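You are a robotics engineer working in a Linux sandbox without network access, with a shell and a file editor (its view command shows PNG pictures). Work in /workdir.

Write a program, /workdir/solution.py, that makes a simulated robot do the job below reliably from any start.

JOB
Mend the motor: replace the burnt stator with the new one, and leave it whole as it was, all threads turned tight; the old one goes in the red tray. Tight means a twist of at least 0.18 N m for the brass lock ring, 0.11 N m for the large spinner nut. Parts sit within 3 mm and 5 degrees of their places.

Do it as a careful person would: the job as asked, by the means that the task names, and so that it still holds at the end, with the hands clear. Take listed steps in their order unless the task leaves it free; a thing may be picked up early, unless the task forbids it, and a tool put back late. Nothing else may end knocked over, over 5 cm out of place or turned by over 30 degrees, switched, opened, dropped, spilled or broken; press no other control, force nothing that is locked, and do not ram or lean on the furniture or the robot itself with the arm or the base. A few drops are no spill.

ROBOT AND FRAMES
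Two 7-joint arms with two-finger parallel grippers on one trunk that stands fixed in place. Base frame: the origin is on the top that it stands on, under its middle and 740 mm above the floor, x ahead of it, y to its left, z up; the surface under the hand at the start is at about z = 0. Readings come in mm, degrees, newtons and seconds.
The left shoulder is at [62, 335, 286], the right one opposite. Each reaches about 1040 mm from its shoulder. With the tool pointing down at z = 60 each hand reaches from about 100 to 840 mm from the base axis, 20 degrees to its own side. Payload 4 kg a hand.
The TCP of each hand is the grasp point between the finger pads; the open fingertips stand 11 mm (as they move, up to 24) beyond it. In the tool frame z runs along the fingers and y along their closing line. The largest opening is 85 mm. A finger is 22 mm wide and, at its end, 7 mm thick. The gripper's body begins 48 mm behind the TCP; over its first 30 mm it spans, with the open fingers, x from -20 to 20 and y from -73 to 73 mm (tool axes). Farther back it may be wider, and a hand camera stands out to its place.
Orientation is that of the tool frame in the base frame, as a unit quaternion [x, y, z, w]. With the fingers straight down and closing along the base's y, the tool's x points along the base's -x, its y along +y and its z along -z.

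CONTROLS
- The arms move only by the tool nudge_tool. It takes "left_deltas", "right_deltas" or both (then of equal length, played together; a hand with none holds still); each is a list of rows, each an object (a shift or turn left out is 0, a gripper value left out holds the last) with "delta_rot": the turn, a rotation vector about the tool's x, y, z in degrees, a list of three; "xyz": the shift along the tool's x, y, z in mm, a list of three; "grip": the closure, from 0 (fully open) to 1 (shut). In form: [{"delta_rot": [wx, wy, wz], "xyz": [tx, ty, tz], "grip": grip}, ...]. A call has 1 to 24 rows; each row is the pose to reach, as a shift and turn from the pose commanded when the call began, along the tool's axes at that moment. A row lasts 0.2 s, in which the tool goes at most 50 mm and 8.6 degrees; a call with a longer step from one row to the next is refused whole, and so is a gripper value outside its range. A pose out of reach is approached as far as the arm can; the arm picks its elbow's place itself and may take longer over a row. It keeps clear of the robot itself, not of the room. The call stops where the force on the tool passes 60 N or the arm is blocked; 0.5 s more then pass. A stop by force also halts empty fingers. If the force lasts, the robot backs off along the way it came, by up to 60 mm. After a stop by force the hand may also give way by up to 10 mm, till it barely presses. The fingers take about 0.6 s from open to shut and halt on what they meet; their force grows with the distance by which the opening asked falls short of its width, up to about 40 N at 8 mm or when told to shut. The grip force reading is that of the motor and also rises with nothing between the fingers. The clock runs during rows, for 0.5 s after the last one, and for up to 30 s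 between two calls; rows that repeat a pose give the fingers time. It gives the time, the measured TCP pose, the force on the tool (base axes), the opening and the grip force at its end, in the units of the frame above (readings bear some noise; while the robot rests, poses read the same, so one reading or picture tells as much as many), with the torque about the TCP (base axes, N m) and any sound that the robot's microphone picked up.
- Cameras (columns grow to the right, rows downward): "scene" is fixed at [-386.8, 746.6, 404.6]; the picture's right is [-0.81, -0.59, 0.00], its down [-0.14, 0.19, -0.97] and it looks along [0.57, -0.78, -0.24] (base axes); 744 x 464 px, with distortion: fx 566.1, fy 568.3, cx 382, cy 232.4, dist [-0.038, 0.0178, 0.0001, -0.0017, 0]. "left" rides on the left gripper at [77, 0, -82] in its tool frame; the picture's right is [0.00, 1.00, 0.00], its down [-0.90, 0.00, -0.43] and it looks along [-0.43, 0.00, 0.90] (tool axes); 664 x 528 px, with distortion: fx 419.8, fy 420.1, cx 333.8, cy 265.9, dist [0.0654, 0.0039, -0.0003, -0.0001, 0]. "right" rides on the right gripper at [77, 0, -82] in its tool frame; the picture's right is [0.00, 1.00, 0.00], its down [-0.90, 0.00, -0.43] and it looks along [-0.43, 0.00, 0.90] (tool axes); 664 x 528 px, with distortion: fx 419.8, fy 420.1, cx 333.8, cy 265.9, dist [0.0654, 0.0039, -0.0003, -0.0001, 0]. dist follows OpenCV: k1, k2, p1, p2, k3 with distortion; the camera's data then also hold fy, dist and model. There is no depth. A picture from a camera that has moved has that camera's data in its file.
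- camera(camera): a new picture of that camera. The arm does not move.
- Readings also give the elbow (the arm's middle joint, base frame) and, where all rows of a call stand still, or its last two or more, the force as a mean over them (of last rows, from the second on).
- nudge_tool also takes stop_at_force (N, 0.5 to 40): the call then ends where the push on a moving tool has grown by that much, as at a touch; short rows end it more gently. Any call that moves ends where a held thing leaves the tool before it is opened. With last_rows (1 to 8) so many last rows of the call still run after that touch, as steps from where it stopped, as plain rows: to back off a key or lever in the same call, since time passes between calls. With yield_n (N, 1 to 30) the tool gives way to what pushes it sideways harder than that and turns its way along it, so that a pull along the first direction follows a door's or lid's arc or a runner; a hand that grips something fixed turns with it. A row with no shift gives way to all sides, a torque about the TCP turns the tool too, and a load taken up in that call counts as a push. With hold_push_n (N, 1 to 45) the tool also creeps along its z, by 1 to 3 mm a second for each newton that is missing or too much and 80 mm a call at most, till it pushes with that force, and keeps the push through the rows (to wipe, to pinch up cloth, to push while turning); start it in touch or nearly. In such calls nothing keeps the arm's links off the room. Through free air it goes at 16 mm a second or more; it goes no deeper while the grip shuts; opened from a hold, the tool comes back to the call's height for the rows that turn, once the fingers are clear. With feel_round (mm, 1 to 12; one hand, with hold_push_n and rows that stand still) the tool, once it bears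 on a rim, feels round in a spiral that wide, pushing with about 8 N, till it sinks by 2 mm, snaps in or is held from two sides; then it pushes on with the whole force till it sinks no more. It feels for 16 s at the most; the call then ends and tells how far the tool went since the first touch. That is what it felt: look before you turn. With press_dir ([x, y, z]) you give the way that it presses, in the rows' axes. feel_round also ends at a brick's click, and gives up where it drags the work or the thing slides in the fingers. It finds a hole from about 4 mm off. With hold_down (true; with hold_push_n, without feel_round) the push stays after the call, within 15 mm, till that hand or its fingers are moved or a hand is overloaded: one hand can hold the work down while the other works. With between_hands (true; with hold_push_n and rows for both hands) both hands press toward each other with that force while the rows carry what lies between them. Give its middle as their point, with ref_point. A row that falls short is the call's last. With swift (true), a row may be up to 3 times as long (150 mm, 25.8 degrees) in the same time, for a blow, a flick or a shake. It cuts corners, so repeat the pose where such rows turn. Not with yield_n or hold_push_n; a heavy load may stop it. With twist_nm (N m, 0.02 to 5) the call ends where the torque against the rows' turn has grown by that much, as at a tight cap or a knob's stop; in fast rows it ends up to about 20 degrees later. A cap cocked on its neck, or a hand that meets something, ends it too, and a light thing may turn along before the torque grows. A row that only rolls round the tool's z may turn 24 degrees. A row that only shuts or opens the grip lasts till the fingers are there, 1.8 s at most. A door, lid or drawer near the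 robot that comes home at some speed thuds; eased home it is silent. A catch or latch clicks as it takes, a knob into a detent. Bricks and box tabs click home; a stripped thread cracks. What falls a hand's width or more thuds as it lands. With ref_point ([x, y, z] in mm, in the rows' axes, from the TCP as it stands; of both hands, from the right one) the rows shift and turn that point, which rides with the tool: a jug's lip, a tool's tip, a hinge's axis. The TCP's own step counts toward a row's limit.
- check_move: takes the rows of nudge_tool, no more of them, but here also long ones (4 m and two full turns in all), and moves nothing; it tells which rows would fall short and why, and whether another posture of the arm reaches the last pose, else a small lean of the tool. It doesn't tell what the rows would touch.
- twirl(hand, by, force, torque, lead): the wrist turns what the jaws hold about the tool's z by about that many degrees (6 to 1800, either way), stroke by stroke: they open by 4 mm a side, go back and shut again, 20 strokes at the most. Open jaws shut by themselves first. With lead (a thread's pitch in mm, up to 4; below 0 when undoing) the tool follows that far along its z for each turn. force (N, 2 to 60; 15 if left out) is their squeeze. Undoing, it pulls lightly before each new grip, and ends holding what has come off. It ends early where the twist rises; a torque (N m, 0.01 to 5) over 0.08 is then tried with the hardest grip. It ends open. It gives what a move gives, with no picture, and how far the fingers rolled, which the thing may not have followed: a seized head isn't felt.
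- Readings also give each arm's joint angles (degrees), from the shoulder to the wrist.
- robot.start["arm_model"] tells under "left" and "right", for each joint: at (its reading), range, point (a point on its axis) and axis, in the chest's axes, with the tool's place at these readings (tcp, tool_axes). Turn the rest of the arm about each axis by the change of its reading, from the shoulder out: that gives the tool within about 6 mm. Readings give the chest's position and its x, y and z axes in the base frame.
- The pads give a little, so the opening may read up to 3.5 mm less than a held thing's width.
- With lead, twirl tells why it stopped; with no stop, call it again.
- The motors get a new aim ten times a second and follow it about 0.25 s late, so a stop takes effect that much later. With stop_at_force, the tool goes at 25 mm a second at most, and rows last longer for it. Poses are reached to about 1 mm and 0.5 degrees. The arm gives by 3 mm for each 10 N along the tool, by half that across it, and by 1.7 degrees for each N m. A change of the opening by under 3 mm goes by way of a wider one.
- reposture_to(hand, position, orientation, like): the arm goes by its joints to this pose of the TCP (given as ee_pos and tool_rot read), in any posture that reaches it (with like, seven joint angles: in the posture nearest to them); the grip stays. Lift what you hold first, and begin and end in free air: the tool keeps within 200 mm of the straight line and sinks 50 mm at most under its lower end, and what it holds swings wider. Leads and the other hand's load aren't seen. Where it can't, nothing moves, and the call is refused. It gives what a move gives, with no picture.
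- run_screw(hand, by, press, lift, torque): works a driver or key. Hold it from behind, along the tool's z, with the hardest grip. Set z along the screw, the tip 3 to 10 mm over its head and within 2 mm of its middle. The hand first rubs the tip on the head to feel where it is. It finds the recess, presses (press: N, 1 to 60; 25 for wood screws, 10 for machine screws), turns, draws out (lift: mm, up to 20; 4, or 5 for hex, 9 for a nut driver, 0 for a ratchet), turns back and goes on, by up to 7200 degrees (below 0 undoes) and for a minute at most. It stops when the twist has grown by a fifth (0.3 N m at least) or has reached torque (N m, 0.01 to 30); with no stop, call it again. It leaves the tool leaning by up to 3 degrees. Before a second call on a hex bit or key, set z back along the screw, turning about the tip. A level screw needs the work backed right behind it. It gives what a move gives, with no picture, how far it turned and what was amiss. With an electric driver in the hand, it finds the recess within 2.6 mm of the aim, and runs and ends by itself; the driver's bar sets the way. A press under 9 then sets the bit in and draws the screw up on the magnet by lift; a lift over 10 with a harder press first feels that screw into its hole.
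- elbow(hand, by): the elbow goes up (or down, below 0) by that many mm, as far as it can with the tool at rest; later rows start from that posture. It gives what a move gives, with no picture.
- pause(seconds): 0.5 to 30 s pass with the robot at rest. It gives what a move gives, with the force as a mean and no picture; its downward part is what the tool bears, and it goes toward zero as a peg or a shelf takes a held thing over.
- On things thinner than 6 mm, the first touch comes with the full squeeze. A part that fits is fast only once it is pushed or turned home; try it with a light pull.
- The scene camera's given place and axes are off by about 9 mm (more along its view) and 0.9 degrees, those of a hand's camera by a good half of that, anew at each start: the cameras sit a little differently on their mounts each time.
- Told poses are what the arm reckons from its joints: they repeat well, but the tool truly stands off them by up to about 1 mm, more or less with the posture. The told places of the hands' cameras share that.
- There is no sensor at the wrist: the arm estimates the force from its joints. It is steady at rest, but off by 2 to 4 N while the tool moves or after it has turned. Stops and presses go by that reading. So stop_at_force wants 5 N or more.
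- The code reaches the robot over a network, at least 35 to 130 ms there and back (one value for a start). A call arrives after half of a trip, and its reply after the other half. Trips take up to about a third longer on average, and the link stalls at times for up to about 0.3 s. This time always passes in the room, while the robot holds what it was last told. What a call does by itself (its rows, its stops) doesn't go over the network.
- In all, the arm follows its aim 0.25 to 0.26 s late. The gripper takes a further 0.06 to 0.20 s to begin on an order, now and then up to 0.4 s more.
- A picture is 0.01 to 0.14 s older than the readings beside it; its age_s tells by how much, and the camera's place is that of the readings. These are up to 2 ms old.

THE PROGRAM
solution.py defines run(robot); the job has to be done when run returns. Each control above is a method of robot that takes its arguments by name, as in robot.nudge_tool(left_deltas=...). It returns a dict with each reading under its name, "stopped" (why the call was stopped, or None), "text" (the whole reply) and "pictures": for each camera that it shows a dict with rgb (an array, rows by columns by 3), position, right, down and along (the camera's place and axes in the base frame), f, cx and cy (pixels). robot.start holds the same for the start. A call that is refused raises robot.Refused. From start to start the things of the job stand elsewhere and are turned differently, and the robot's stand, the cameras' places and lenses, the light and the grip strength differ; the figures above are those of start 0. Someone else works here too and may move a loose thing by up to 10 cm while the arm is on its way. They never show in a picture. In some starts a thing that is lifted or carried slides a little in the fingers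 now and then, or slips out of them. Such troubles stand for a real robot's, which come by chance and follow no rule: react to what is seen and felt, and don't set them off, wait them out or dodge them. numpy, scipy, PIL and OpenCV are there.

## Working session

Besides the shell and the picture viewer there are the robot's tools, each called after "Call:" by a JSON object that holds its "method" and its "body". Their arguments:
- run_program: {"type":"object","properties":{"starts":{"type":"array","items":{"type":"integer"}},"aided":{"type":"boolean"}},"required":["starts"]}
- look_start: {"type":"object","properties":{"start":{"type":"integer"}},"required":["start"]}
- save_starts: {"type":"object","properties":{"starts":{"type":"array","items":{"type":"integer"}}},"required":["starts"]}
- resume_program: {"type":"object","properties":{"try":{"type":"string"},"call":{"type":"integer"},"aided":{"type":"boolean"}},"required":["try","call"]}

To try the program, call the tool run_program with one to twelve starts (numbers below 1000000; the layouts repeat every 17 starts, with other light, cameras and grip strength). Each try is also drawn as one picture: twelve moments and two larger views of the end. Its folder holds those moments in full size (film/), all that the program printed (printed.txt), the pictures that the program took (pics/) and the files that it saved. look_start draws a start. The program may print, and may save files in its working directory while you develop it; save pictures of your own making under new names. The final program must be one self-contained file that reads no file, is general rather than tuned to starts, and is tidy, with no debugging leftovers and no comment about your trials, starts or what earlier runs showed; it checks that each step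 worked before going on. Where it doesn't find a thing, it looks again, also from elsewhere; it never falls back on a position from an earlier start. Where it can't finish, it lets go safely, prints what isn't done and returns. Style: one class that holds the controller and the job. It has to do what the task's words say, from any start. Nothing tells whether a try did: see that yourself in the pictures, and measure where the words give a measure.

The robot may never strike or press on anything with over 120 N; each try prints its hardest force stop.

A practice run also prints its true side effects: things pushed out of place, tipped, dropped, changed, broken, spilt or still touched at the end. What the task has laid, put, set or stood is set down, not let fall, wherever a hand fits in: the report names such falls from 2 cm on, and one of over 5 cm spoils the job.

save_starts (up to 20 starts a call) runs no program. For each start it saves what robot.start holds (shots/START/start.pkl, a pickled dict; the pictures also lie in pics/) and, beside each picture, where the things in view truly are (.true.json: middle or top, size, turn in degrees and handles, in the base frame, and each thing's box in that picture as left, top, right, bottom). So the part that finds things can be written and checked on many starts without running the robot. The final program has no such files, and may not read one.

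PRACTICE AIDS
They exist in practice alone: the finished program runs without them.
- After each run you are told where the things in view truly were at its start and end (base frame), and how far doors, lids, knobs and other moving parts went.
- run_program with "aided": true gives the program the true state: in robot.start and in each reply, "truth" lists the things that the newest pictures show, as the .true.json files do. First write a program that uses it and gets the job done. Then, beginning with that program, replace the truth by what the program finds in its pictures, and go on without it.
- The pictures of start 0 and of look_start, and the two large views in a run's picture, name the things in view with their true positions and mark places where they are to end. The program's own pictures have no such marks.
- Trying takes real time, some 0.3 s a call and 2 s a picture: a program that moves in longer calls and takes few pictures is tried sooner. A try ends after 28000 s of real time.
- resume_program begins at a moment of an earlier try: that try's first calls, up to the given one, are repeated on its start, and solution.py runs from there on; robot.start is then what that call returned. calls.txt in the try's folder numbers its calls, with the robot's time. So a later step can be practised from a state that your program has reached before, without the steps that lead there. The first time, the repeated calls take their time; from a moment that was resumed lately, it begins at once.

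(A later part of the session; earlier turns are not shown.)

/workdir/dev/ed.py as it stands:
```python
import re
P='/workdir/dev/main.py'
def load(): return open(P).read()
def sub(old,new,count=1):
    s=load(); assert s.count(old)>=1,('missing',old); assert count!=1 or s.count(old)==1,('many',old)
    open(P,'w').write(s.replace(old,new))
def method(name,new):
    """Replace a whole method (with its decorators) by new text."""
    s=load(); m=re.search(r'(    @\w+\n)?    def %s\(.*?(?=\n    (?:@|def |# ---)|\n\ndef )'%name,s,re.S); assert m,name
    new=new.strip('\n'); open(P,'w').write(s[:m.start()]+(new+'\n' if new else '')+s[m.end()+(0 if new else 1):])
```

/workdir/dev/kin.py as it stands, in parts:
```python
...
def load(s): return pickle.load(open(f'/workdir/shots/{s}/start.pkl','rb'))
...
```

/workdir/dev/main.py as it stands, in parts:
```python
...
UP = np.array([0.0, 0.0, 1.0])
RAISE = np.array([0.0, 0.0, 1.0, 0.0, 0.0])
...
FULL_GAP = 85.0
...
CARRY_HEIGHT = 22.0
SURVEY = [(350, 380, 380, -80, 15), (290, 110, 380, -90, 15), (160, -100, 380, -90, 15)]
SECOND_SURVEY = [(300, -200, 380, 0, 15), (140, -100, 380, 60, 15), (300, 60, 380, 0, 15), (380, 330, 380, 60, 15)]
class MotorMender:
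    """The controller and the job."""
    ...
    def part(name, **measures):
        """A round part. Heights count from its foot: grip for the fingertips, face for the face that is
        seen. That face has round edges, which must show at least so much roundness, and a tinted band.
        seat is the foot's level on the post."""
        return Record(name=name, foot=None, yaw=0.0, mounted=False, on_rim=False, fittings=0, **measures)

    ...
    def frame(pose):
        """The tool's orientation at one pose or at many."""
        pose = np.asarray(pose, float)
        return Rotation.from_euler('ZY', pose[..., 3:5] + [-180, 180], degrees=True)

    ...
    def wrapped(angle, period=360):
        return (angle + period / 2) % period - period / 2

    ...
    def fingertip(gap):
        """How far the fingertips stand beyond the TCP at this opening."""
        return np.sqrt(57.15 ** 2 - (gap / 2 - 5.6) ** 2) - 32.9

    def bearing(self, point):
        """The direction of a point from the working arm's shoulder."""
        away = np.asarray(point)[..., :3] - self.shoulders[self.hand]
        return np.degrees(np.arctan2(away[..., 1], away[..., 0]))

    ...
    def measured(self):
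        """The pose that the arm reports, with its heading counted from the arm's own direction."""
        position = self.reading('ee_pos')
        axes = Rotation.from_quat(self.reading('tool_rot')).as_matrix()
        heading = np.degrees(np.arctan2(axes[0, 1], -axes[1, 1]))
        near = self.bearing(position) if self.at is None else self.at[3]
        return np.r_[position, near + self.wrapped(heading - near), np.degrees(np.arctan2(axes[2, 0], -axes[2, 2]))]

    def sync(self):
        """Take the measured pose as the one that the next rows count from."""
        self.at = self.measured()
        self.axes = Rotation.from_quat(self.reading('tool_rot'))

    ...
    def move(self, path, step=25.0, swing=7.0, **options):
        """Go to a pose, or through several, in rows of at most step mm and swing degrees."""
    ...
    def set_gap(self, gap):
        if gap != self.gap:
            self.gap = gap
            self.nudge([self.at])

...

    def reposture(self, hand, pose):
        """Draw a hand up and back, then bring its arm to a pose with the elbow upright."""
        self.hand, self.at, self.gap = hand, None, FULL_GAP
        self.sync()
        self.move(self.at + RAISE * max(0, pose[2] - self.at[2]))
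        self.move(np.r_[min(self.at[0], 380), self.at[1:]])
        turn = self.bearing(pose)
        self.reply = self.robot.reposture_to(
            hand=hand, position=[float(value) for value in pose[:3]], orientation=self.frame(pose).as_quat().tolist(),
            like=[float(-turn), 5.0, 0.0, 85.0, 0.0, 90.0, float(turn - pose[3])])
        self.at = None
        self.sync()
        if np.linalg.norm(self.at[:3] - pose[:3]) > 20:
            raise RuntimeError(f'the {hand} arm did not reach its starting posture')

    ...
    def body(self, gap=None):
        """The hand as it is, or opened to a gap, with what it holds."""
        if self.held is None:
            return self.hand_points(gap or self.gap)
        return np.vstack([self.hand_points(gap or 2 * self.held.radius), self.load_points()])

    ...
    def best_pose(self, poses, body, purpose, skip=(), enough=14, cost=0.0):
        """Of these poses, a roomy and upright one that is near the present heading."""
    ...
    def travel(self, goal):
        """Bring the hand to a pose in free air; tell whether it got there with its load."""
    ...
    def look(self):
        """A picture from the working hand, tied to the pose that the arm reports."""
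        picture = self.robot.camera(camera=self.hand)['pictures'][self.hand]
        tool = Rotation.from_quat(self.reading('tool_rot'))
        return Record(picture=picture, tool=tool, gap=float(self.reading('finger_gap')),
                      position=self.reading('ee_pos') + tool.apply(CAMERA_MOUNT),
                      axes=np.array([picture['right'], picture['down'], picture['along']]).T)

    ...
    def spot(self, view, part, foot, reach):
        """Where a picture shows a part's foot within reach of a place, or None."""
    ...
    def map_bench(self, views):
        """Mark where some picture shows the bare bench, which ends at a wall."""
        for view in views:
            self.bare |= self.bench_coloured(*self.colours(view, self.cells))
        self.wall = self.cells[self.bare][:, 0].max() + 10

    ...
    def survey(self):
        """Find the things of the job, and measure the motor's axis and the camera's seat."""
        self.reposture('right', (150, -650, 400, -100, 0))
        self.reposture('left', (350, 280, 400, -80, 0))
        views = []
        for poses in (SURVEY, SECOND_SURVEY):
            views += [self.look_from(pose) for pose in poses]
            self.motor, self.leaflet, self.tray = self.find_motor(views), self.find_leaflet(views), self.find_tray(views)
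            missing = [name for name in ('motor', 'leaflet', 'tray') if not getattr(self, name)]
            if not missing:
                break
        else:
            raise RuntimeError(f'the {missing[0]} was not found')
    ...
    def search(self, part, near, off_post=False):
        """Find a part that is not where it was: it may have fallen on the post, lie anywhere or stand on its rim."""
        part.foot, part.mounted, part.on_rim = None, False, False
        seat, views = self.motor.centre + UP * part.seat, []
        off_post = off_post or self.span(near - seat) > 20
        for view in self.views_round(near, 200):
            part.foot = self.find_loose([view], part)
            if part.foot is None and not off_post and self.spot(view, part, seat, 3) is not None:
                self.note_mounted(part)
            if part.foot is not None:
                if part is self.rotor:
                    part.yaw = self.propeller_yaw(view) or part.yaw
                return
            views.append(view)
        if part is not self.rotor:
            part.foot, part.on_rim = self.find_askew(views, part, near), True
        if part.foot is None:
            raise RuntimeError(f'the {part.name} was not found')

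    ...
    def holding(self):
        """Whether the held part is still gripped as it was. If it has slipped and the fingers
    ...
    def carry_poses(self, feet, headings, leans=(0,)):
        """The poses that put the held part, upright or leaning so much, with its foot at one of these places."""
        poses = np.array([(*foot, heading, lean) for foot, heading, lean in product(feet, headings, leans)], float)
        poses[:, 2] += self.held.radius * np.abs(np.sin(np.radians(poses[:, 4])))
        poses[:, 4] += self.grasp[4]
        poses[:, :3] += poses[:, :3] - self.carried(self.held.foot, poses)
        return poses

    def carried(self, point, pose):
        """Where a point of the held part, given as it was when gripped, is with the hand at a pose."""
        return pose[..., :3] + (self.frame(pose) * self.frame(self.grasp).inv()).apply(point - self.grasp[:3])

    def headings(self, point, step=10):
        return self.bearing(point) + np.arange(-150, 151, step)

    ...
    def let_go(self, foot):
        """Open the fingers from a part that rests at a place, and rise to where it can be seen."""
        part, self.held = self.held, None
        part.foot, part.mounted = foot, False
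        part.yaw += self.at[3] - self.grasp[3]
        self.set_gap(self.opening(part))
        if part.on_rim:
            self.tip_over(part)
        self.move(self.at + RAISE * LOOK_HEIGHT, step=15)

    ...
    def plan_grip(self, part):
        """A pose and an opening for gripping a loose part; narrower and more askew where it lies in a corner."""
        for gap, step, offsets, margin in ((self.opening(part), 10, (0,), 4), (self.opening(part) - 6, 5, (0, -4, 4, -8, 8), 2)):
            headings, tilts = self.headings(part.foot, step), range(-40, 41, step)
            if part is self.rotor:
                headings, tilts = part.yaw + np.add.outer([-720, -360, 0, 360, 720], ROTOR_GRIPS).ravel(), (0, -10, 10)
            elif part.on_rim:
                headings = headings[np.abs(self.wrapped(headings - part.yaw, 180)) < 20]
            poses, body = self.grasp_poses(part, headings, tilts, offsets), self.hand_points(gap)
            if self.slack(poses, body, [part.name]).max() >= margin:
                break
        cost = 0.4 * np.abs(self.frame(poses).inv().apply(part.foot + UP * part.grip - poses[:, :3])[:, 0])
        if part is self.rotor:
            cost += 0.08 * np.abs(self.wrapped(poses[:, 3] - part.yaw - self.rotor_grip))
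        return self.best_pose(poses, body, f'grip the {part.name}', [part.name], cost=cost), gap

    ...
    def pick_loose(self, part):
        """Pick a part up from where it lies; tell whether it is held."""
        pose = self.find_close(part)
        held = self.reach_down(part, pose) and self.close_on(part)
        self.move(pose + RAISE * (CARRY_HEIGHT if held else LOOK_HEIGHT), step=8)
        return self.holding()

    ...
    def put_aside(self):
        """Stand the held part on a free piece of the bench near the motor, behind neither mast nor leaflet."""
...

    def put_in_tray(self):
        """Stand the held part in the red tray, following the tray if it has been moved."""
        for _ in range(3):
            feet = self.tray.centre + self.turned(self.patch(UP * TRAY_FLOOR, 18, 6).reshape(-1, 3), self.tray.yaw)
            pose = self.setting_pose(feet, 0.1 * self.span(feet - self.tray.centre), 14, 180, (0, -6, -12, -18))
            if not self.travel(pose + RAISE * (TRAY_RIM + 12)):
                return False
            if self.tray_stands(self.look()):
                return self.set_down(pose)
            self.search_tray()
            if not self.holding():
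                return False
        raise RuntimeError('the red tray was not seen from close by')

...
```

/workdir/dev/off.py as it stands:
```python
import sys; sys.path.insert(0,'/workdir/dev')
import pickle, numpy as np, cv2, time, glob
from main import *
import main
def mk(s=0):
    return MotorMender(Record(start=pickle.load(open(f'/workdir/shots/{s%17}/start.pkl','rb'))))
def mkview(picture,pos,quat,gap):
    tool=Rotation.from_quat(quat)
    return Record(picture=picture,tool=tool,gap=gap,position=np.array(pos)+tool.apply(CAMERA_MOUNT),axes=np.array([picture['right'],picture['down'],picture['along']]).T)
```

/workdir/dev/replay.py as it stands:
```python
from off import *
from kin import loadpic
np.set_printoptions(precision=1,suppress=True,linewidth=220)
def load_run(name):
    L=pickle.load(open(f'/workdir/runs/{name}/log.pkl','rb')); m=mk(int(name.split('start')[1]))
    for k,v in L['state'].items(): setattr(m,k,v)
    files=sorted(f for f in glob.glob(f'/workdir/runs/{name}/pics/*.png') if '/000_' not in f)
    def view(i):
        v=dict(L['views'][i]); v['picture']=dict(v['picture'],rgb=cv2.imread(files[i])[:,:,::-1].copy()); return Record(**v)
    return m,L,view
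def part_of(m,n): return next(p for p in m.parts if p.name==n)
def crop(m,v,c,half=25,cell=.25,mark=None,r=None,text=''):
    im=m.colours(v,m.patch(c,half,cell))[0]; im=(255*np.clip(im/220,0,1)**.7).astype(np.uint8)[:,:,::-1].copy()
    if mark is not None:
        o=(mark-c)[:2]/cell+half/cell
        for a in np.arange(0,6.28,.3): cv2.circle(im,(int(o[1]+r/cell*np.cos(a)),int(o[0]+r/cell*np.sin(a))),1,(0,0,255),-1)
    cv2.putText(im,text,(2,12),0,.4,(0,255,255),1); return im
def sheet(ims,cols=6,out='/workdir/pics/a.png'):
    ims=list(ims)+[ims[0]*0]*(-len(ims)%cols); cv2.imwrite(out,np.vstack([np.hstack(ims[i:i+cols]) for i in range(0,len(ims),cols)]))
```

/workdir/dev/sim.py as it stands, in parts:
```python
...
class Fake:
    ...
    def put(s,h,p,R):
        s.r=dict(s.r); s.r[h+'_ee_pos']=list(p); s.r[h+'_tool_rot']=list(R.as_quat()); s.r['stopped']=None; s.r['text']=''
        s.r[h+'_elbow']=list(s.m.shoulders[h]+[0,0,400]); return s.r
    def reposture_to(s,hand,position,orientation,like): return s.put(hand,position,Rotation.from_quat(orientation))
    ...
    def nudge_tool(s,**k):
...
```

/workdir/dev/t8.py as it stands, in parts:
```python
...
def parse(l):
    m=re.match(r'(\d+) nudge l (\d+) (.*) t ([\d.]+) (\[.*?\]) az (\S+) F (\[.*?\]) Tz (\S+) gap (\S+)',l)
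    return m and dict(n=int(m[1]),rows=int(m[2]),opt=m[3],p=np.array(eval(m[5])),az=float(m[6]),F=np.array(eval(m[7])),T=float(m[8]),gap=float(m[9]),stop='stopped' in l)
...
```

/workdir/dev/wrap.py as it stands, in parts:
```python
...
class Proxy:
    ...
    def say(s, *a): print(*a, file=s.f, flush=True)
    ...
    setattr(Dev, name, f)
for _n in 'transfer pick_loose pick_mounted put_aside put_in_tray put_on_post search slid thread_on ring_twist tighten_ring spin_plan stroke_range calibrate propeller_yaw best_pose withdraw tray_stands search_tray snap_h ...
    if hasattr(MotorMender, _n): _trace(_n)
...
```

```bash
cd /workdir/dev; cat e6.py; sed -n 1,60p kin.py; head -12 ../runs/034_start73/log.txt | cut -c1-260
```

```text
_transfer = MotorMender.transfer
def stand_up(s, part):
    s.robot.say('STAND', part.name)
    s.find_close(part)
    b = s.bearing(part.foot); H = b + np.r_[np.arange(-120, -59, 5), np.arange(60, 121, 5)]
    pose = s.best_pose(np.vstack([s.grasp_poses(part, H, [t], [o]) for t, o in ((-45, 8), (45, -8))]), s.hand_points(s.opening(part)), 'x', [part.name])
    s.travel(pose + RAISE * 60)
    if not (s.reach_down(part, pose) and s.close_on(part)): s.move(s.at + 60 * RAISE); return
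    s.move(s.at + 50 * RAISE)
    room = ndimage.distance_transform_edt(s.bare & (s.relief()[0] == 0))[::8, ::8] * MAP_CELL
    feet = s.cells[::8, ::8]; away = s.span(feet - part.foot); k = (room > 35) & (away < 200) & (feet[..., 0] > 40) & (feet[..., 0] < 300)
    pose = s.setting_pose(feet[k], 0.05 * away[k], 14, 30, [-2 * pose[4]])
    if not s.travel(pose + RAISE * 30): return
    s.feel(pose[2] - 1, 7)
    s.let_go(s.grounded(s.carried(part.foot, pose))); part.foot = None
    s.robot.say('STOOD', part.name)
def transfer(s, part, put):
    if put == s.put_in_tray: _transfer(s, part, s.put_aside)
    if put != s.put_aside and part is not s.rotor:
        try: stand_up(s, part)
        except RuntimeError as e:
            s.robot.say('FAILED', e)
            if s.held: s.put_aside()
    return _transfer(s, part, put)
MotorMender.transfer = transfer
import numpy as np, pickle, json, cv2
from scipy.spatial.transform import Rotation as Rot
from scipy.optimize import least_squares
def load(s): return pickle.load(open(f'/workdir/shots/{s}/start.pkl','rb'))
def proj(p,X):
    X=np.atleast_2d(X).astype(float)
    R=np.array([p['right'],p['down'],p['along']]); c=(X-np.array(p['position']))@R.T
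    K=np.array([[p['f'],0,p['cx']],[0,p.get('fy',p['f']),p['cy']],[0,0,1]])
    return cv2.projectPoints(c,np.zeros(3),np.zeros(3),K,np.array(p.get('dist',np.zeros(5)),float))[0].reshape(-1,2)
def ray(p,uv):
    K=np.array([[p['f'],0,p['cx']],[0,p.get('fy',p['f']),p['cy']],[0,0,1]])
    n=cv2.undistortPoints(np.array(uv,float).reshape(-1,1,2),K,np.array(p['dist'],float)).reshape(-1,2)
    R=np.array([p['right'],p['down'],p['along']])
    return np.c_[n,np.ones(len(n))]@R
def onz(p,uv,z):
    d=ray(p,uv); o=np.array(p['position']); return o+d*((z-o[2])/d[:,2:3])
def loadpic(path):
    p=json.load(open(path[:-4]+'.json')); p['rgb']=cv2.imread(path)[:,:,::-1].copy(); return p
def circ(c,r,z,n=48):
    a=np.linspace(0,2*np.pi,n,endpoint=False); return np.c_[c[0]+r*np.cos(a),c[1]+r*np.sin(a),np.full(n,z)]
1 nudge r 2  t 1.0 [336.4, -313.1, 399.8] az 180.0 F [0.9, -1.4, 0.4] Tz 0.09 gap 85.2 gf 0.0 q [93, -23, 60, 96, 20, 96, 147]
2 nudge r 2  t 2.0 [336.5, -313.1, 399.7] az 180.0 F [-0.1, -0.8, -0.1] Tz 0.08 gap 85.2 gf 0.1 q [93, -23, 60, 96, 20, 96, 147]
3 repos r 0  t 11.2 [149.9, -650.2, 399.7] az -100.1 F [2.3, -1.2, -0.2] Tz -0.1 gap 85.2 gf 0.1 q [-5, 4, 76, 88, -4, 91, -20]
4 nudge l 5  t 12.8 [536.6, 83.0, 400.4] az 180.0 F [-0.9, -0.1, 0.3] Tz -0.04 gap 85.2 gf 0.1 q [17, 35, -26, 43, 15, 104, 145]
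5 nudge l 8  t 14.9 [379.9, 82.3, 399.9] az 180.0 F [1.5, 1.1, 0.1] Tz -0.11 gap 85.2 gf 0.1 q [15, 15, -31, 74, 8, 93, 135]
6 repos l 0  t 19.0 [349.7, 280.0, 400.2] az -79.9 F [1.5, 0.3, 1.4] Tz -0.07 gap 85.2 gf 0.0 q [-2, -3, -10, 92, 0, 90, 71]
7 nudge l 3  t 20.2 [350.4, 330.8, 389.3] az -80.1 F [1.6, 1.5, 0.3] Tz -0.1 gap 85.2 gf 0.0 q [-9, -4, 0, 96, -8, 88, 89]
8 nudge l 3  t 21.4 [350.2, 380.2, 378.7] az -80.1 F [2.2, 1.2, 1.3] Tz -0.28 gap 85.2 gf 0.0 q [-16, -1, 9, 96, -14, 89, 106]
9 camera pic 0
10 nudge l 6  t 23.4 [319.6, 243.6, 380.6] az -85.2 F [0.5, 2.1, 0.7] Tz -0.21 gap 85.2 gf 0.0 q [-5, -8, -5, 102, -16, 85, 87]
11 nudge l 6  t 25.2 [289.8, 109.6, 380.0] az -89.9 F [0.3, -0.3, 1.9] Tz -0.14 gap 85.2 gf 0.1 q [6, -6, -22, 100, -16, 79, 64]
12 camera pic 1
```

```bash
cd /workdir/dev; export OMP_NUM_THREADS=1; cat > t23.py <<'E'
from kin import *
np.set_printoptions(precision=1,suppress=True,linewidth=200)
S=load(0); M=S['arm_model']['right']; print({k:np.array(v).round(1).tolist() for k,v in M.items() if k in('range','at')})
chest=np.array(S['chest position'])
def fk(q):
    R=Rot.identity(); t=np.zeros(3); pts=[]
    for p,a,d in zip(M['point'],M['axis'],np.array(q)-M['at']):
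        p=np.array(p); pts.append(R.apply(p)+t+chest); r=Rot.from_rotvec(np.array(a)*np.radians(d)); t=t+R.apply(p-r.apply(p)); R=R*r
    return R.apply(M['tcp'])+t+chest,R*Rot.from_matrix(np.array(M['tool_axes']).T),np.array(pts)
print(fk(M['at'])[0],fk(M['at'])[1].as_quat(),S['right_ee_pos'])
for H,c in ((60,(400,-60,360)),(70,(400,-60,360)),(50,(380,-20,360))):
  for back in (100,30):
    P=np.array(c)-back*np.array([np.cos(np.radians(H)),np.sin(np.radians(H)),0])
    for roll in (-90,0,90):
        F=Rot.from_euler('ZYZ',[H-180,270,roll],degrees=True)
        def res(q):
            p,R,_=fk(q); return np.r_[p-P,300*(F.inv()*R).as_rotvec(),0.01*(q[0]-0)]
        q=least_squares(res,[0,-20,0,130,-70,90,roll]).x
        print(H,back,roll,q,np.abs(res(q)).max().round(2),'elbow',fk(q)[2][3],'wrist',fk(q)[2][5])
E
python t23.py; python - <<'E'
import glob,re
import sys
sys.path.insert(0,'/workdir/dev')
from replay import *
for r in ['034_start62','034_start67','034_start74','034_start69','034_start75']:
    m,L,view=load_run(r); m.map_bench([view(i) for i in range(3)]); print(r,m.wall)
E
```

```text
{'at': [115.0, -28.0, 71.8, 97.7, 26.5, 91.6, 135.3], 'range': [[-175.0, 175.0], [-126.0, 126.0], [-175.0, 175.0], [2.0, 145.0], [-175.0, 175.0], [-117.0, 117.0], [-175.0, 175.0]]}
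[ 369.2 -275.   361.8] [ 0.  1. -0. -0.] [369.2, -274.7, 362.1]
60 100 -90 [ -0.   26.7  46.2 159.  -76.9 108.9 -87.4] 0.0 elbow [ 253.4 -337.5  659.2] wrist [ 195.2 -414.6  359.9]
60 100 0 [  0.   26.7  46.2 159.  -76.9 108.9 182.6] 0.0 elbow [ 253.3 -337.5  659.3] wrist [ 195.1 -414.6  360. ]
60 100 90 [ -0.   26.7  46.2 159.  -76.9 108.9  92.6] 0.0 elbow [ 253.2 -337.5  659.3] wrist [ 195.2 -414.6  360. ]
60 30 -90 [  -0.    22.5   10.9  155.9 -110.    93.2  -93.3] 0.0 elbow [ 222.2 -335.7  673.8] wrist [ 230.2 -354.   359.9]
60 30 0 [  -0.    22.5   10.9  155.9 -110.    93.2  176.7] 0.0 elbow [ 222.1 -335.7  673.8] wrist [ 230.1 -353.9  360. ]
60 30 90 [   0.    22.5   10.9  155.9 -110.    93.2   86.7] 0.0 elbow [ 222.  -335.7  673.8] wrist [ 230.2 -354.   360. ]
70 100 -90 [  0.   27.9  40.1 146.3 -76.3 110.  -96.6] 0.0 elbow [ 260.6 -337.1  655.4] wrist [ 259.8 -444.8  359.9]
70 100 0 [  0.   27.9  40.1 146.3 -76.3 109.9 173.4] 0.0 elbow [ 260.5 -337.1  655.4] wrist [ 259.8 -444.8  360. ]
70 100 90 [  0.   27.9  40.1 146.3 -76.3 109.9  83.3] 0.0 elbow [ 260.5 -337.1  655.5] wrist [ 259.9 -444.8  360. ]
70 30 -90 [   0.    24.5   16.2  145.9  -96.3   95.6 -101.1] 0.0 elbow [ 236.  -335.8  667.7] wrist [ 283.8 -379.   359.9]
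70 30 0 [  0.   24.5  16.2 145.9 -96.3  95.6 168.9] 0.0 elbow [ 235.9 -335.8  667.8] wrist [ 283.8 -379.   360. ]
70 30 90 [ -0.   24.5  16.2 145.9 -96.3  95.6  78.9] 0.0 elbow [ 235.8 -335.8  667.8] wrist [ 283.8 -379.   360. ]
50 100 -90 [  -6.1   36.8    0.2  180.  -118.   108.3  -58.1] 5.42 elbow [ 309.7 -362.5  622.7] wrist [ 123.3 -336.2  370.8]
50 100 0 [  -6.1   36.7    0.2  180.  -118.   108.3  211.8] 5.41 elbow [ 309.5 -362.4  622.8] wrist [ 123.2 -336.1  370.8]
50 100 90 [  -6.1   36.7    0.3  180.  -118.   108.3  121.8] 5.39 elbow [ 309.6 -362.5  622.7] wrist [ 123.2 -336.2  370.8]
50 30 -90 [  0.   30.9 118.9 194.4  -6.5  95.1 -63.6] 0.0 elbow [ 281.1 -345.   643.5] wrist [ 161.7 -280.   360. ]
50 30 0 [   0.    30.9  -42.6  165.6 -168.9   95.2  201.8] 0.0 elbow [ 272.6 -337.3  648.6] wrist [ 161.7 -280.   360. ]
50 30 90 [ -0.   30.9 119.  194.4  -6.4  95.  116.3] 0.0 elbow [ 280.6 -345.   643.9] wrist [ 161.7 -280.   360.1]
034_start62 588.0
034_start67 590.0
034_start74 590.0
034_start69 638.0
034_start75 638.0
```

```bash
cd /workdir/dev; export OMP_NUM_THREADS=1; python - <<'E'
exec(open('t23.py').read().split("for H,c in")[0])
park=np.array([-5,4,76,88,-4,91,-20.])
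for H,c in ((90,(340,0,420)),):
  for back in (110,30):
    P=np.array(c)-back*np.array([np.cos(np.radians(H)),np.sin(np.radians(H)),0])
    for roll in (-90,180,90):
        F=Rot.from_euler('ZYZ',[H-180,270,roll],degrees=True)
        def res(q):
            p,R,_=fk(q); return np.r_[p-P,300*(F.inv()*R).as_rotvec(),0.01*(q[0]-0)]
        q=least_squares(res,[0,20,0,130,-70,90,{-90:-120,180:-30,90:60}[roll]]).x
        print(H,back,roll,q,np.abs(res(q)).max().round(2),'elbow',fk(q)[2][3],'wrist',fk(q)[2][5],'quat',F.as_quat(),'cam',F.apply([1,0,0]))
        if back==110 and roll!=180:
            for s in np.linspace(0,1,7):
                p,R,_=fk(park+(q-park)*s); print('     ',p,p+R.apply([105,0,-80]))
E
```

```text
{'at': [115.0, -28.0, 71.8, 97.7, 26.5, 91.6, 135.3], 'range': [[-175.0, 175.0], [-126.0, 126.0], [-175.0, 175.0], [2.0, 145.0], [-175.0, 175.0], [-117.0, 117.0], [-175.0, 175.0]]}
[ 369.2 -275.   361.8] [ 0.  1. -0. -0.] [369.2, -274.7, 362.1]
90 110 -90 [  -0.    18.    22.1  131.   -75.1  106.5 -118.7] 0.0 elbow [ 192.6 -336.1  684.9] wrist [ 339.9 -419.5  419.9] quat [ 0.   0.7  0.7 -0. ] cam [-1. -0.  0.]
      [ 151.3 -652.8  400.5] [ 131.3 -755.9  480.5]
      [ 246.9 -564.   361.8] [ 206.4 -679.1  412.1]
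      [ 311.2 -457.8  341.8] [ 254.5 -575.8  359.1]
      [ 345.5 -349.2  341.1] [ 273.9 -459.6  331.9]
      [ 356.1 -250.4  357.4] [ 269.4 -347.5  335.6]
      [ 351.5 -169.6  385.9] [ 252.1 -254.6  368.2]
      [ 340. -110.  420.] [ 235. -190.  420.]
90 110 180 [  0.   18.   22.1 131.  -75.1 106.5 -28.7] 0.0 elbow [ 192.6 -336.1  684.9] wrist [ 340.  -419.5  419.9] quat [ 0.5 -0.5 -0.5 -0.5] cam [ 0. -0. -1.]
90 110 90 [  0.   18.   22.1 131.  -75.1 106.5  61.2] 0.0 elbow [ 192.5 -336.1  684.9] wrist [ 339.9 -419.5  420. ] quat [ 0.7  0.   0.  -0.7] cam [1. 0. 0.]
      [ 151.3 -652.8  400.5] [ 131.3 -755.9  480.5]
      [ 246.9 -564.   361.8] [ 260.4 -683.2  416.9]
      [ 311.2 -457.8  341.8] [ 358.3 -576.6  375. ]
      [ 345.6 -349.2  341.1] [ 419.9 -456.9  358.6]
      [ 356.2 -250.4  357.4] [ 448.8 -344.1  365.7]
      [ 351.5 -169.6  385.9] [ 453.8 -253.   389.4]
      [ 340. -110.  420.] [ 445. -190.  420.]
90 30 -90 [   0.    16.3    2.5  132.8  -88.3   91.9 -120.9] 0.0 elbow [ 178.  -335.6  689.4] wrist [ 339.9 -339.5  419.9] quat [ 0.   0.7  0.7 -0. ] cam [-1. -0.  0.]
90 30 180 [  0.   16.3   2.5 132.8 -88.3  91.9 -30.9] 0.0 elbow [ 178.  -335.6  689.4] wrist [ 340.  -339.5  419.9] quat [ 0.5 -0.5 -0.5 -0.5] cam [ 0. -0. -1.]
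90 30 90 [ -0.   16.2   2.5 132.8 -88.3  91.9  59. ] 0.0 elbow [ 177.9 -335.6  689.4] wrist [ 339.9 -339.5  420. ] quat [ 0.7  0.   0.  -0.7] cam [1. 0. 0.]
```

```bash
cd /workdir/dev; export OMP_NUM_THREADS=1; cp main.py main_v4.py; python - <<'E'
import sys
sys.path.insert(0,'/workdir/dev')
from ed import *
sub("""SURVEY = [(350""","""RIGHT_REST = (150, -650, 400, -100, 0)
HANDOVER = np.array([340.0, 0.0, 420.0])
OVERHANG = 7.0
SURVEY = [(350""")
sub("""mounted=False, on_rim=False, fittings=0, **measures)""","""mounted=False, on_rim=False, overturned=False,
                      chamfer=np.inf, fittings=0, **measures)""")
method('reposture','''    def reposture(self, hand, position, orientation, joints):
        """Bring an arm by its joints to a place, in the posture that is nearest to these angles."""
        self.reply = self.robot.reposture_to(hand=hand, position=list(map(float, position)),
                                             orientation=orientation.as_quat().tolist(), like=list(map(float, joints)))
        if np.linalg.norm(np.subtract(self.reply[f'{hand}_ee_pos'], position)) > 20:
            raise RuntimeError(f'the {hand} arm did not reach its posture')

    def stand_arm(self, hand, pose):
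        """Bring an arm to a pose with its elbow upright."""
        turn = self.bearing(pose, hand)
        self.reposture(hand, pose[:3], self.frame(pose), [-turn, 5, 0, 85, 0, 90, turn - pose[3]])

    def unfold(self, hand, pose):
        """Draw a hand up and back from where it began, then bring it to a pose."""
        self.hand, self.at = hand, None
        self.sync()
        self.move(self.at + RAISE * max(0, pose[2] - self.at[2]))
        self.move(np.r_[min(self.at[0], 380), self.at[1:]])
        self.stand_arm(hand, pose)
        self.at = None
        self.sync()

    def assist(self, gap, ahead=0, roll=0):
        """Shift the right hand along its fingers and roll it about them; give its opening at the end."""
        rows = [{'xyz': [0, 0, ahead * k / 12], 'delta_rot': [0, 0, roll * k / 12], 'grip': 1 - gap / FULL_GAP}
                for k in range(13)]
        self.reply = self.robot.nudge_tool(right_deltas=rows)
        return self.reply['right_finger_gap']
''')
method('bearing','''    def bearing(self, point, hand=None):
        """The direction of a point from a shoulder, by default the working arm's."""
        away = np.asarray(point)[..., :3] - self.shoulders[hand or self.hand]
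        return np.degrees(np.arctan2(away[..., 1], away[..., 0]))
''')
sub("""        self.reposture('right', (150, -650, 400, -100, 0))
        self.reposture('left', (350, 280, 400, -80, 0))
""","""        self.unfold('right', RIGHT_REST)
        self.unfold('left', (350, 280, 400, -80, 0))
""")
sub("""                headings = headings[np.abs(self.wrapped(headings - part.yaw, 180)) < 20]
""","""                headings = headings[np.abs(self.wrapped(headings - part.yaw, 180)) < 20]
            elif part.overturned:
                tilts, offsets = (0, -10), (-OVERHANG,)
""")
sub("""    def put_in_tray(self):""",'''    def upside_down(self):
        """Whether the held part shows the chamfer of its bore, which belongs underneath, more than it may."""
        part, view = self.held, self.look()
        foot = self.spot(view, part, self.carried(part.foot, self.measured()), 10)
        return False

    def turn_over(self):
        """Put the held part aside the other way up: the right hand pinches its faces where it
        overhangs the pads, rolls half a turn and hands it back."""
        part = self.held
        if not self.travel(self.carry_poses([HANDOVER - UP * part.height / 2], [90])[0]):
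            return
        short = 60 + part.radius - OVERHANG + self.fingertip(part.height)
        self.reposture('right', HANDOVER - [0, short, 0], Rotation.from_quat([0, 1, 1, 0]), [0, 18, 22, 131, -75, 106, -119])
        self.assist(part.height + 14, ahead=60)
        if abs(self.assist(0) - part.height) < 4:
            self.set_gap(FULL_GAP)
            self.assist(0, roll=-180)
            self.set_gap(0)
            part.overturned = False
        self.assist(part.height + 14)
        self.assist(part.height + 14, ahead=-60)
        self.stand_arm('right', RIGHT_REST)
        if self.holding():
            self.put_aside()

    def put_in_tray(self):''')
sub("""            if part.on_rim:
                self.put_aside()
            elif put():""","""            if part.overturned:
                self.turn_over()
            elif part.on_rim or (part.chamfer < np.inf and self.upside_down()):
                self.put_aside()
            elif put():""")
sub("""        part.foot, part.mounted, part.on_rim = None, False, False
""","""        part.foot, part.mounted, part.on_rim, part.overturned = None, False, False, False
""")
E
cat > e8.py <<'E'

_transfer = MotorMender.transfer
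def transfer(s, part, put):
    if put == s.put_on_post and part is not s.rotor:
        def looks():
            for k in range(2): s.upside_down(); s.travel(s.best_pose(s.carry_poses([part.foot + UP * 30], s.at[3] + np.array([-90, -70, -50, 50, 70, 90, 0])), s.body(), 'x', enough=4, cost=np.array([0, 1, 2, 2, 1, 0, 9]) + s.random.normal(size=7))) if k == 0 else 0
            return s.holding() and s.put_aside()
        def flip():
            s.turn_over(); return True
        for k in range(2):
            _transfer(s, part, looks)
            part.overturned = True
            s.robot.say('FLIP', part.name)
            if s.pick_loose(part): s.turn_over()
            s.robot.say('FLIPPED', part.name)
    return _transfer(s, part, put)
MotorMender.transfer = transfer
E
sed -i 's/tip_over find_askew/tip_over find_askew turn_over upside_down chamfer_shown/' wrap.py
cat main.py wrap.py e8.py > ../solution.py; python -c "import ast;ast.parse(open('/workdir/solution.py').read())"; grep -n "reposture" sim.py mc.py off.py
```

```text
sim.py:20:    def reposture_to(s,hand,position,orientation,like): return s.put(hand,position,Rotation.from_quat(orientation))
sim.py:41:        L=s.L; s.reposture('right', (150, -650, 400, -100, 0)); s.reposture('left', (350, 280, 400, -80, 0))
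```

Call:
{"method": "run_program", "body": {"starts": [3,16], "aided": true}}

```text
start 3: the program ran to its end; ended at 1017 s after 500 calls; force stops 0; side effects: none; picture: runs/035_start3/film.png
truly, at the start (base frame, mm): new stator middle [148.0, -181.0, 9.0], turned 175.0 degrees; long propeller middle [160.0, 0.0, 86.0], turned -75.0 degrees; blue washer middle [160.0, 0.0, 93.0], turned -90.0 degrees; brass lock ring middle [160.0, 0.0, 67.0], turned -90.0 degrees; rotor bell middle [160.0, 0.0, 71.0], turned -90.0 degrees; large spinner nut middle [160.0, 0.0, 108.0], turned -90.0 degrees; burnt stator middle [160.0, 0.0, 48.0], turned -90.0 degrees; scrap top [353.0, 284.0, 4.0], turned 175.0 degrees; leaflet middle [422.0, -13.0, 133.0], turned -83.0 degrees; red tray middle [353.0, 284.0, 14.0], turned 175.0 degrees
truly, at the end (base frame, mm): new stator middle [160.0, 0.0, 48.0], turned 171.0 degrees; white spacer collar middle [160.0, 0.0, 60.0], turned -40.0 degrees; long propeller middle [160.0, 0.0, 86.0], turned -76.0 degrees; blue washer middle [160.0, 0.0, 93.0], turned -92.0 degrees; brass lock ring middle [160.0, 0.0, 67.0], turned 0.0 degrees; rotor bell middle [160.0, 0.0, 71.0], turned -92.0 degrees; large spinner nut middle [160.0, 0.0, 108.0], turned -90.0 degrees; burnt stator middle [354.0, 285.0, 13.0], turned 60.0 degrees; scrap top [353.0, 284.0, 4.0], turned 175.0 degrees; leaflet middle [422.0, -13.0, 133.0], turned -83.0 degrees; red tray middle [353.0, 284.0, 14.0], turned 175.0 degrees
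The lock ring held 0.45 N m.
The spinner nut held 0.15 N m.
The motor is mended.
calls 500 pics 83 cpu 56

start 16: the program ran to its end; ended at 1050 s after 541 calls; force stops 0; side effects: none; picture: runs/035_start16/film.png
truly, at the start (base frame, mm): new stator middle [84.0, -185.0, 9.0], turned -66.0 degrees; long propeller middle [110.0, 50.0, 86.0], turned -75.0 degrees; blue washer middle [110.0, 50.0, 93.0], turned -90.0 degrees; rotor bell middle [110.0, 50.0, 71.0], turned -90.0 degrees; large spinner nut middle [110.0, 50.0, 108.0], turned -90.0 degrees; scrap top [330.0, 383.0, 4.0], turned -175.0 degrees; leaflet middle [291.0, 64.0, 133.0], turned -85.0 degrees; red tray middle [330.0, 383.0, 14.0], turned -175.0 degrees; purple stock bin middle [450.0, 630.0, 35.0], turned -86.0 degrees
truly, at the end (base frame, mm): new stator middle [110.0, 50.0, 48.0], turned -167.0 degrees; white spacer collar middle [110.0, 50.0, 60.0], turned -74.0 degrees; long propeller middle [110.0, 50.0, 86.0], turned -77.0 degrees; blue washer middle [110.0, 50.0, 93.0], turned -92.0 degrees; brass lock ring middle [110.0, 50.0, 67.0], turned 106.0 degrees; rotor bell middle [110.0, 50.0, 71.0], turned -92.0 degrees; large spinner nut middle [110.0, 50.0, 108.0], turned -91.0 degrees; leaflet middle [291.0, 64.0, 133.0], turned -85.0 degrees
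The lock ring held 0.53 N m.
The spinner nut held 0.15 N m.
The motor is mended.
calls 541 pics 80 cpu 51
```

```bash
cd /workdir/dev; awk '/^FLIP collar/{n++} n==1{print} /^FLIPPED collar/{if(n==1)exit}' ../runs/035_start3/log.txt | cut -c1-215; for r in 3 16; do grep -B1 FLIPPED ../runs/035_start$r/log.txt | grep -v FLIPPED | head -0; grep -B3 FLIPPED ../runs/035_start$r/log.txt | grep SPOT | cut -c1-200; done
```

```text
FLIP collar
> pick_loose collar
> best_pose    
< best_pose [ 183.8 -126.4   24.8  -74.8    0. ]
241 nudge l 7  t 486.8 [183.9, -126.4, 109.5] az -74.6 F [-1.5, 2.6, -3.4] Tz 0.02 gap 38.9 gf 0.0 q [63, 36, -17, 97, 13, 49, -11]
242 camera pic 44
   SPOT collar pic 44 exp [ 181.9 -119.6    0. ] reach 14 d [ 0.  -0.3] true ([181.0, -120.0, 3.0], 0.0, 'tilt', 0, 'yaw', -95.0)
243 nudge l 6  t 488.9 [183.5, -126.5, 34.6] az -74.7 F [-2.9, 2.0, -1.5] Tz -0.04 gap 38.9 gf 0.0 q [65, 44, -14, 100, 16, 38, -14]
244 nudge l 6 {'stop_at_force': 12} t 490.7 [183.8, -126.4, 24.7] az -74.7 F [2.3, -0.7, 1.5] Tz -0.1 gap 38.9 gf 0.0 q [65, 45, -14, 100, 16, 37, -14]
245 nudge l 1  t 491.9 [183.8, -126.4, 24.8] az -74.7 F [1.9, 0.5, 0.1] Tz -0.07 gap 23.2 gf 44.4 q [65, 45, -14, 100, 16, 37, -14]
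246 camera pic 45
   SPOT collar pic 45 exp [ 182.  -119.9    0. ] reach 8 d [0.  1.3] true ([182.0, -120.0, 4.0], 0.0, 'tilt', 2, 'yaw', -96.0)
247 nudge l 4  t 493.5 [183.4, -126.9, 47.0] az -74.7 F [0.0, -0.4, -0.1] Tz -0.1 gap 23.2 gf 45.0 q [65, 42, -15, 100, 16, 40, -13]
< pick_loose True
> turn_over
248 nudge l 14  t 497.2 [262.5, -59.7, 246.4] az 8.3 F [-1.0, 2.4, -0.2] Tz -0.02 gap 23.2 gf 44.7 q [65, 21, 4, 92, -1, 67, -69]
249 nudge l 14  t 500.6 [340.1, 6.9, 441.1] az 90.2 F [-0.4, -1.1, 1.6] Tz -0.03 gap 23.2 gf 45.3 q [63, 17, 21, 63, -6, 102, -134]
250 repos r 0  t 506.3 [340.3, -89.8, 420.1] az -179.9 F [1.7, -3.8, 1.3] Tz 0.38 gap 31.6 gf 0.0 q [3, 18, 21, 132, -78, 104, -119]
251 nudge r 13  t 509.8 [339.9, -29.7, 420.3] az 0.0 F [1.7, -3.5, 1.3] Tz 0.43 gap 19.7 gf 0.0 q [12, 16, 17, 133, -88, 96, -121]
252 nudge r 13  t 513.2 [339.8, -29.8, 420.2] az -108.4 F [1.6, -3.7, 1.7] Tz 0.68 gap 6.1 gf 44.1 q [12, 16, 17, 133, -88, 96, -121]
253 nudge l 1  t 514.4 [339.8, 6.9, 442.0] az 90.1 F [1.0, -0.6, 1.0] Tz 0.13 gap 85.3 gf 0.0 q [63, 17, 21, 62, -6, 102, -134]
254 nudge r 13  t 518.5 [340.2, -29.4, 419.6] az -179.9 F [1.5, 0.7, 0.6] Tz 0.63 gap 6.1 gf 44.2 q [8, 17, 13, 133, -89, 95, 60]
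255 nudge l 1  t 519.9 [339.7, 6.9, 442.0] az 90.1 F [-0.2, -2.0, 2.2] Tz -0.05 gap 23.2 gf 45.3 q [62, 17, 21, 62, -6, 102, -134]
256 nudge r 13  t 523.3 [340.3, -29.3, 419.6] az -116.6 F [0.2, 1.2, 0.4] Tz 0.53 gap 20.0 gf 0.0 q [8, 16, 13, 133, -89, 95, 59]
257 nudge r 13  t 526.5 [340.1, -89.7, 419.7] az -116.6 F [1.2, 1.5, -0.9] Tz 0.49 gap 20.0 gf 0.1 q [0, 17, 17, 132, -78, 103, 60]
258 repos r 0  t 531.7 [150.2, -649.7, 400.3] az -100.1 F [1.5, 1.4, 1.3] Tz 0.16 gap 20.0 gf 0.2 q [-9, 2, 69, 89, -2, 90, -22]
> put_aside
> best_pose   
< best_pose [ 203.8 -130.6   24.8   30.     0.1]
259 nudge l 14  t 535.8 [247.2, -86.1, 236.5] az 49.8 F [0.7, 0.2, -1.0] Tz -0.16 gap 23.2 gf 44.7 q [73, 24, 10, 90, -4, 67, -112]
260 nudge l 13  t 539.0 [203.1, -130.8, 47.3] az 30.1 F [0.2, 0.1, -0.9] Tz -0.12 gap 23.2 gf 44.6 q [75, 42, 4, 98, -4, 40, -100]
261 nudge l 11 {'stop_at_force': 7} t 541.8 [203.4, -130.9, 25.3] az 30.1 F [-2.5, 2.4, 4.6] Tz 0.17 gap 23.2 gf 44.8 q [75, 44, 3, 99, -4, 37, -99]
262 nudge l 1  t 542.8 [203.4, -130.7, 23.3] az 30.1 F [-1.7, -0.9, 0.3] Tz 0.2 gap 38.9 gf 0.0 q [75, 44, 3, 99, -4, 37, -99]
263 nudge l 7  t 544.9 [203.5, -131.2, 108.8] az 30.1 F [-1.0, -1.4, -0.7] Tz 0.24 gap 38.9 gf 0.1 q [75, 36, 4, 96, -3, 48, -100]
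264 camera pic 46
   SPOT collar pic 46 exp [ 198. -134.    0.] reach 14 d [-0.3  0.2] true None
< put_aside True
FLIPPED collar
   SPOT new stator pic 23 exp [  70. -150.    0.] reach 14 d [0.8 0.2] true None
   SPOT new stator pic 31 exp [  70. -150.    0.] reach 14 d [-0.2  0.2] true ([69.0, -150.0, 9.0], 0.0, 'tilt', 0, 'yaw', 155.0)
   SPOT collar pic 46 exp [ 198. -134.    0.] reach 14 d [-0.3  0.2] true None
   SPOT collar pic 54 exp [ 198. -134.    0.] reach 14 d [-1.4  0.5] true ([196.0, -134.0, 3.0], 0.0, 'tilt', 0, 'yaw', -39.0)
   SPOT lock ring pic 66 exp [230. 122.   0.] reach 14 d [ 0.4 -0. ] true None
   SPOT lock ring pic 74 exp [230. 122.   0.] reach 14 d [-0.2 -0.4] true ([230.0, 121.0, 5.0], 0.0, 'tilt', 0, 'yaw', 54.0)
   SPOT new stator pic 23 exp [ 246. -246.    0.] reach 14 d [1.5 0.2] true ([247.0, -246.0, 9.0], 0.0, 'tilt', 180, 'yaw', 35.0)
   SPOT new stator pic 31 exp [ 246. -246.    0.] reach 14 d [ 1.6 -0.2] true ([247.0, -246.0, 9.0], 0.0, 'tilt', 0, 'yaw', -134.0)
   SPOT collar pic 43 exp [ 182. -214.    0.] reach 14 d [ 0.1 -0.2] true ([182.0, -214.0, 3.0], 0.0, 'tilt', 180, 'yaw', -76.0)
   SPOT collar pic 51 exp [ 182. -214.    0.] reach 14 d [ 0.1 -0. ] true ([182.0, -214.0, 3.0], 0.0, 'tilt', 0, 'yaw', -39.0)
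   SPOT lock ring pic 63 exp [  22. -134.    0.] reach 14 d [ 0.4 -0.2] true ([22.0, -134.0, 5.0], 0.0, 'tilt', 180, 'yaw', 84.0)
   SPOT lock ring pic 71 exp [  22. -134.    0.] reach 14 d [-0.1  0.6] true ([22.0, -133.0, 5.0], 0.0, 'tilt', 0, 'yaw', 152.0)
```

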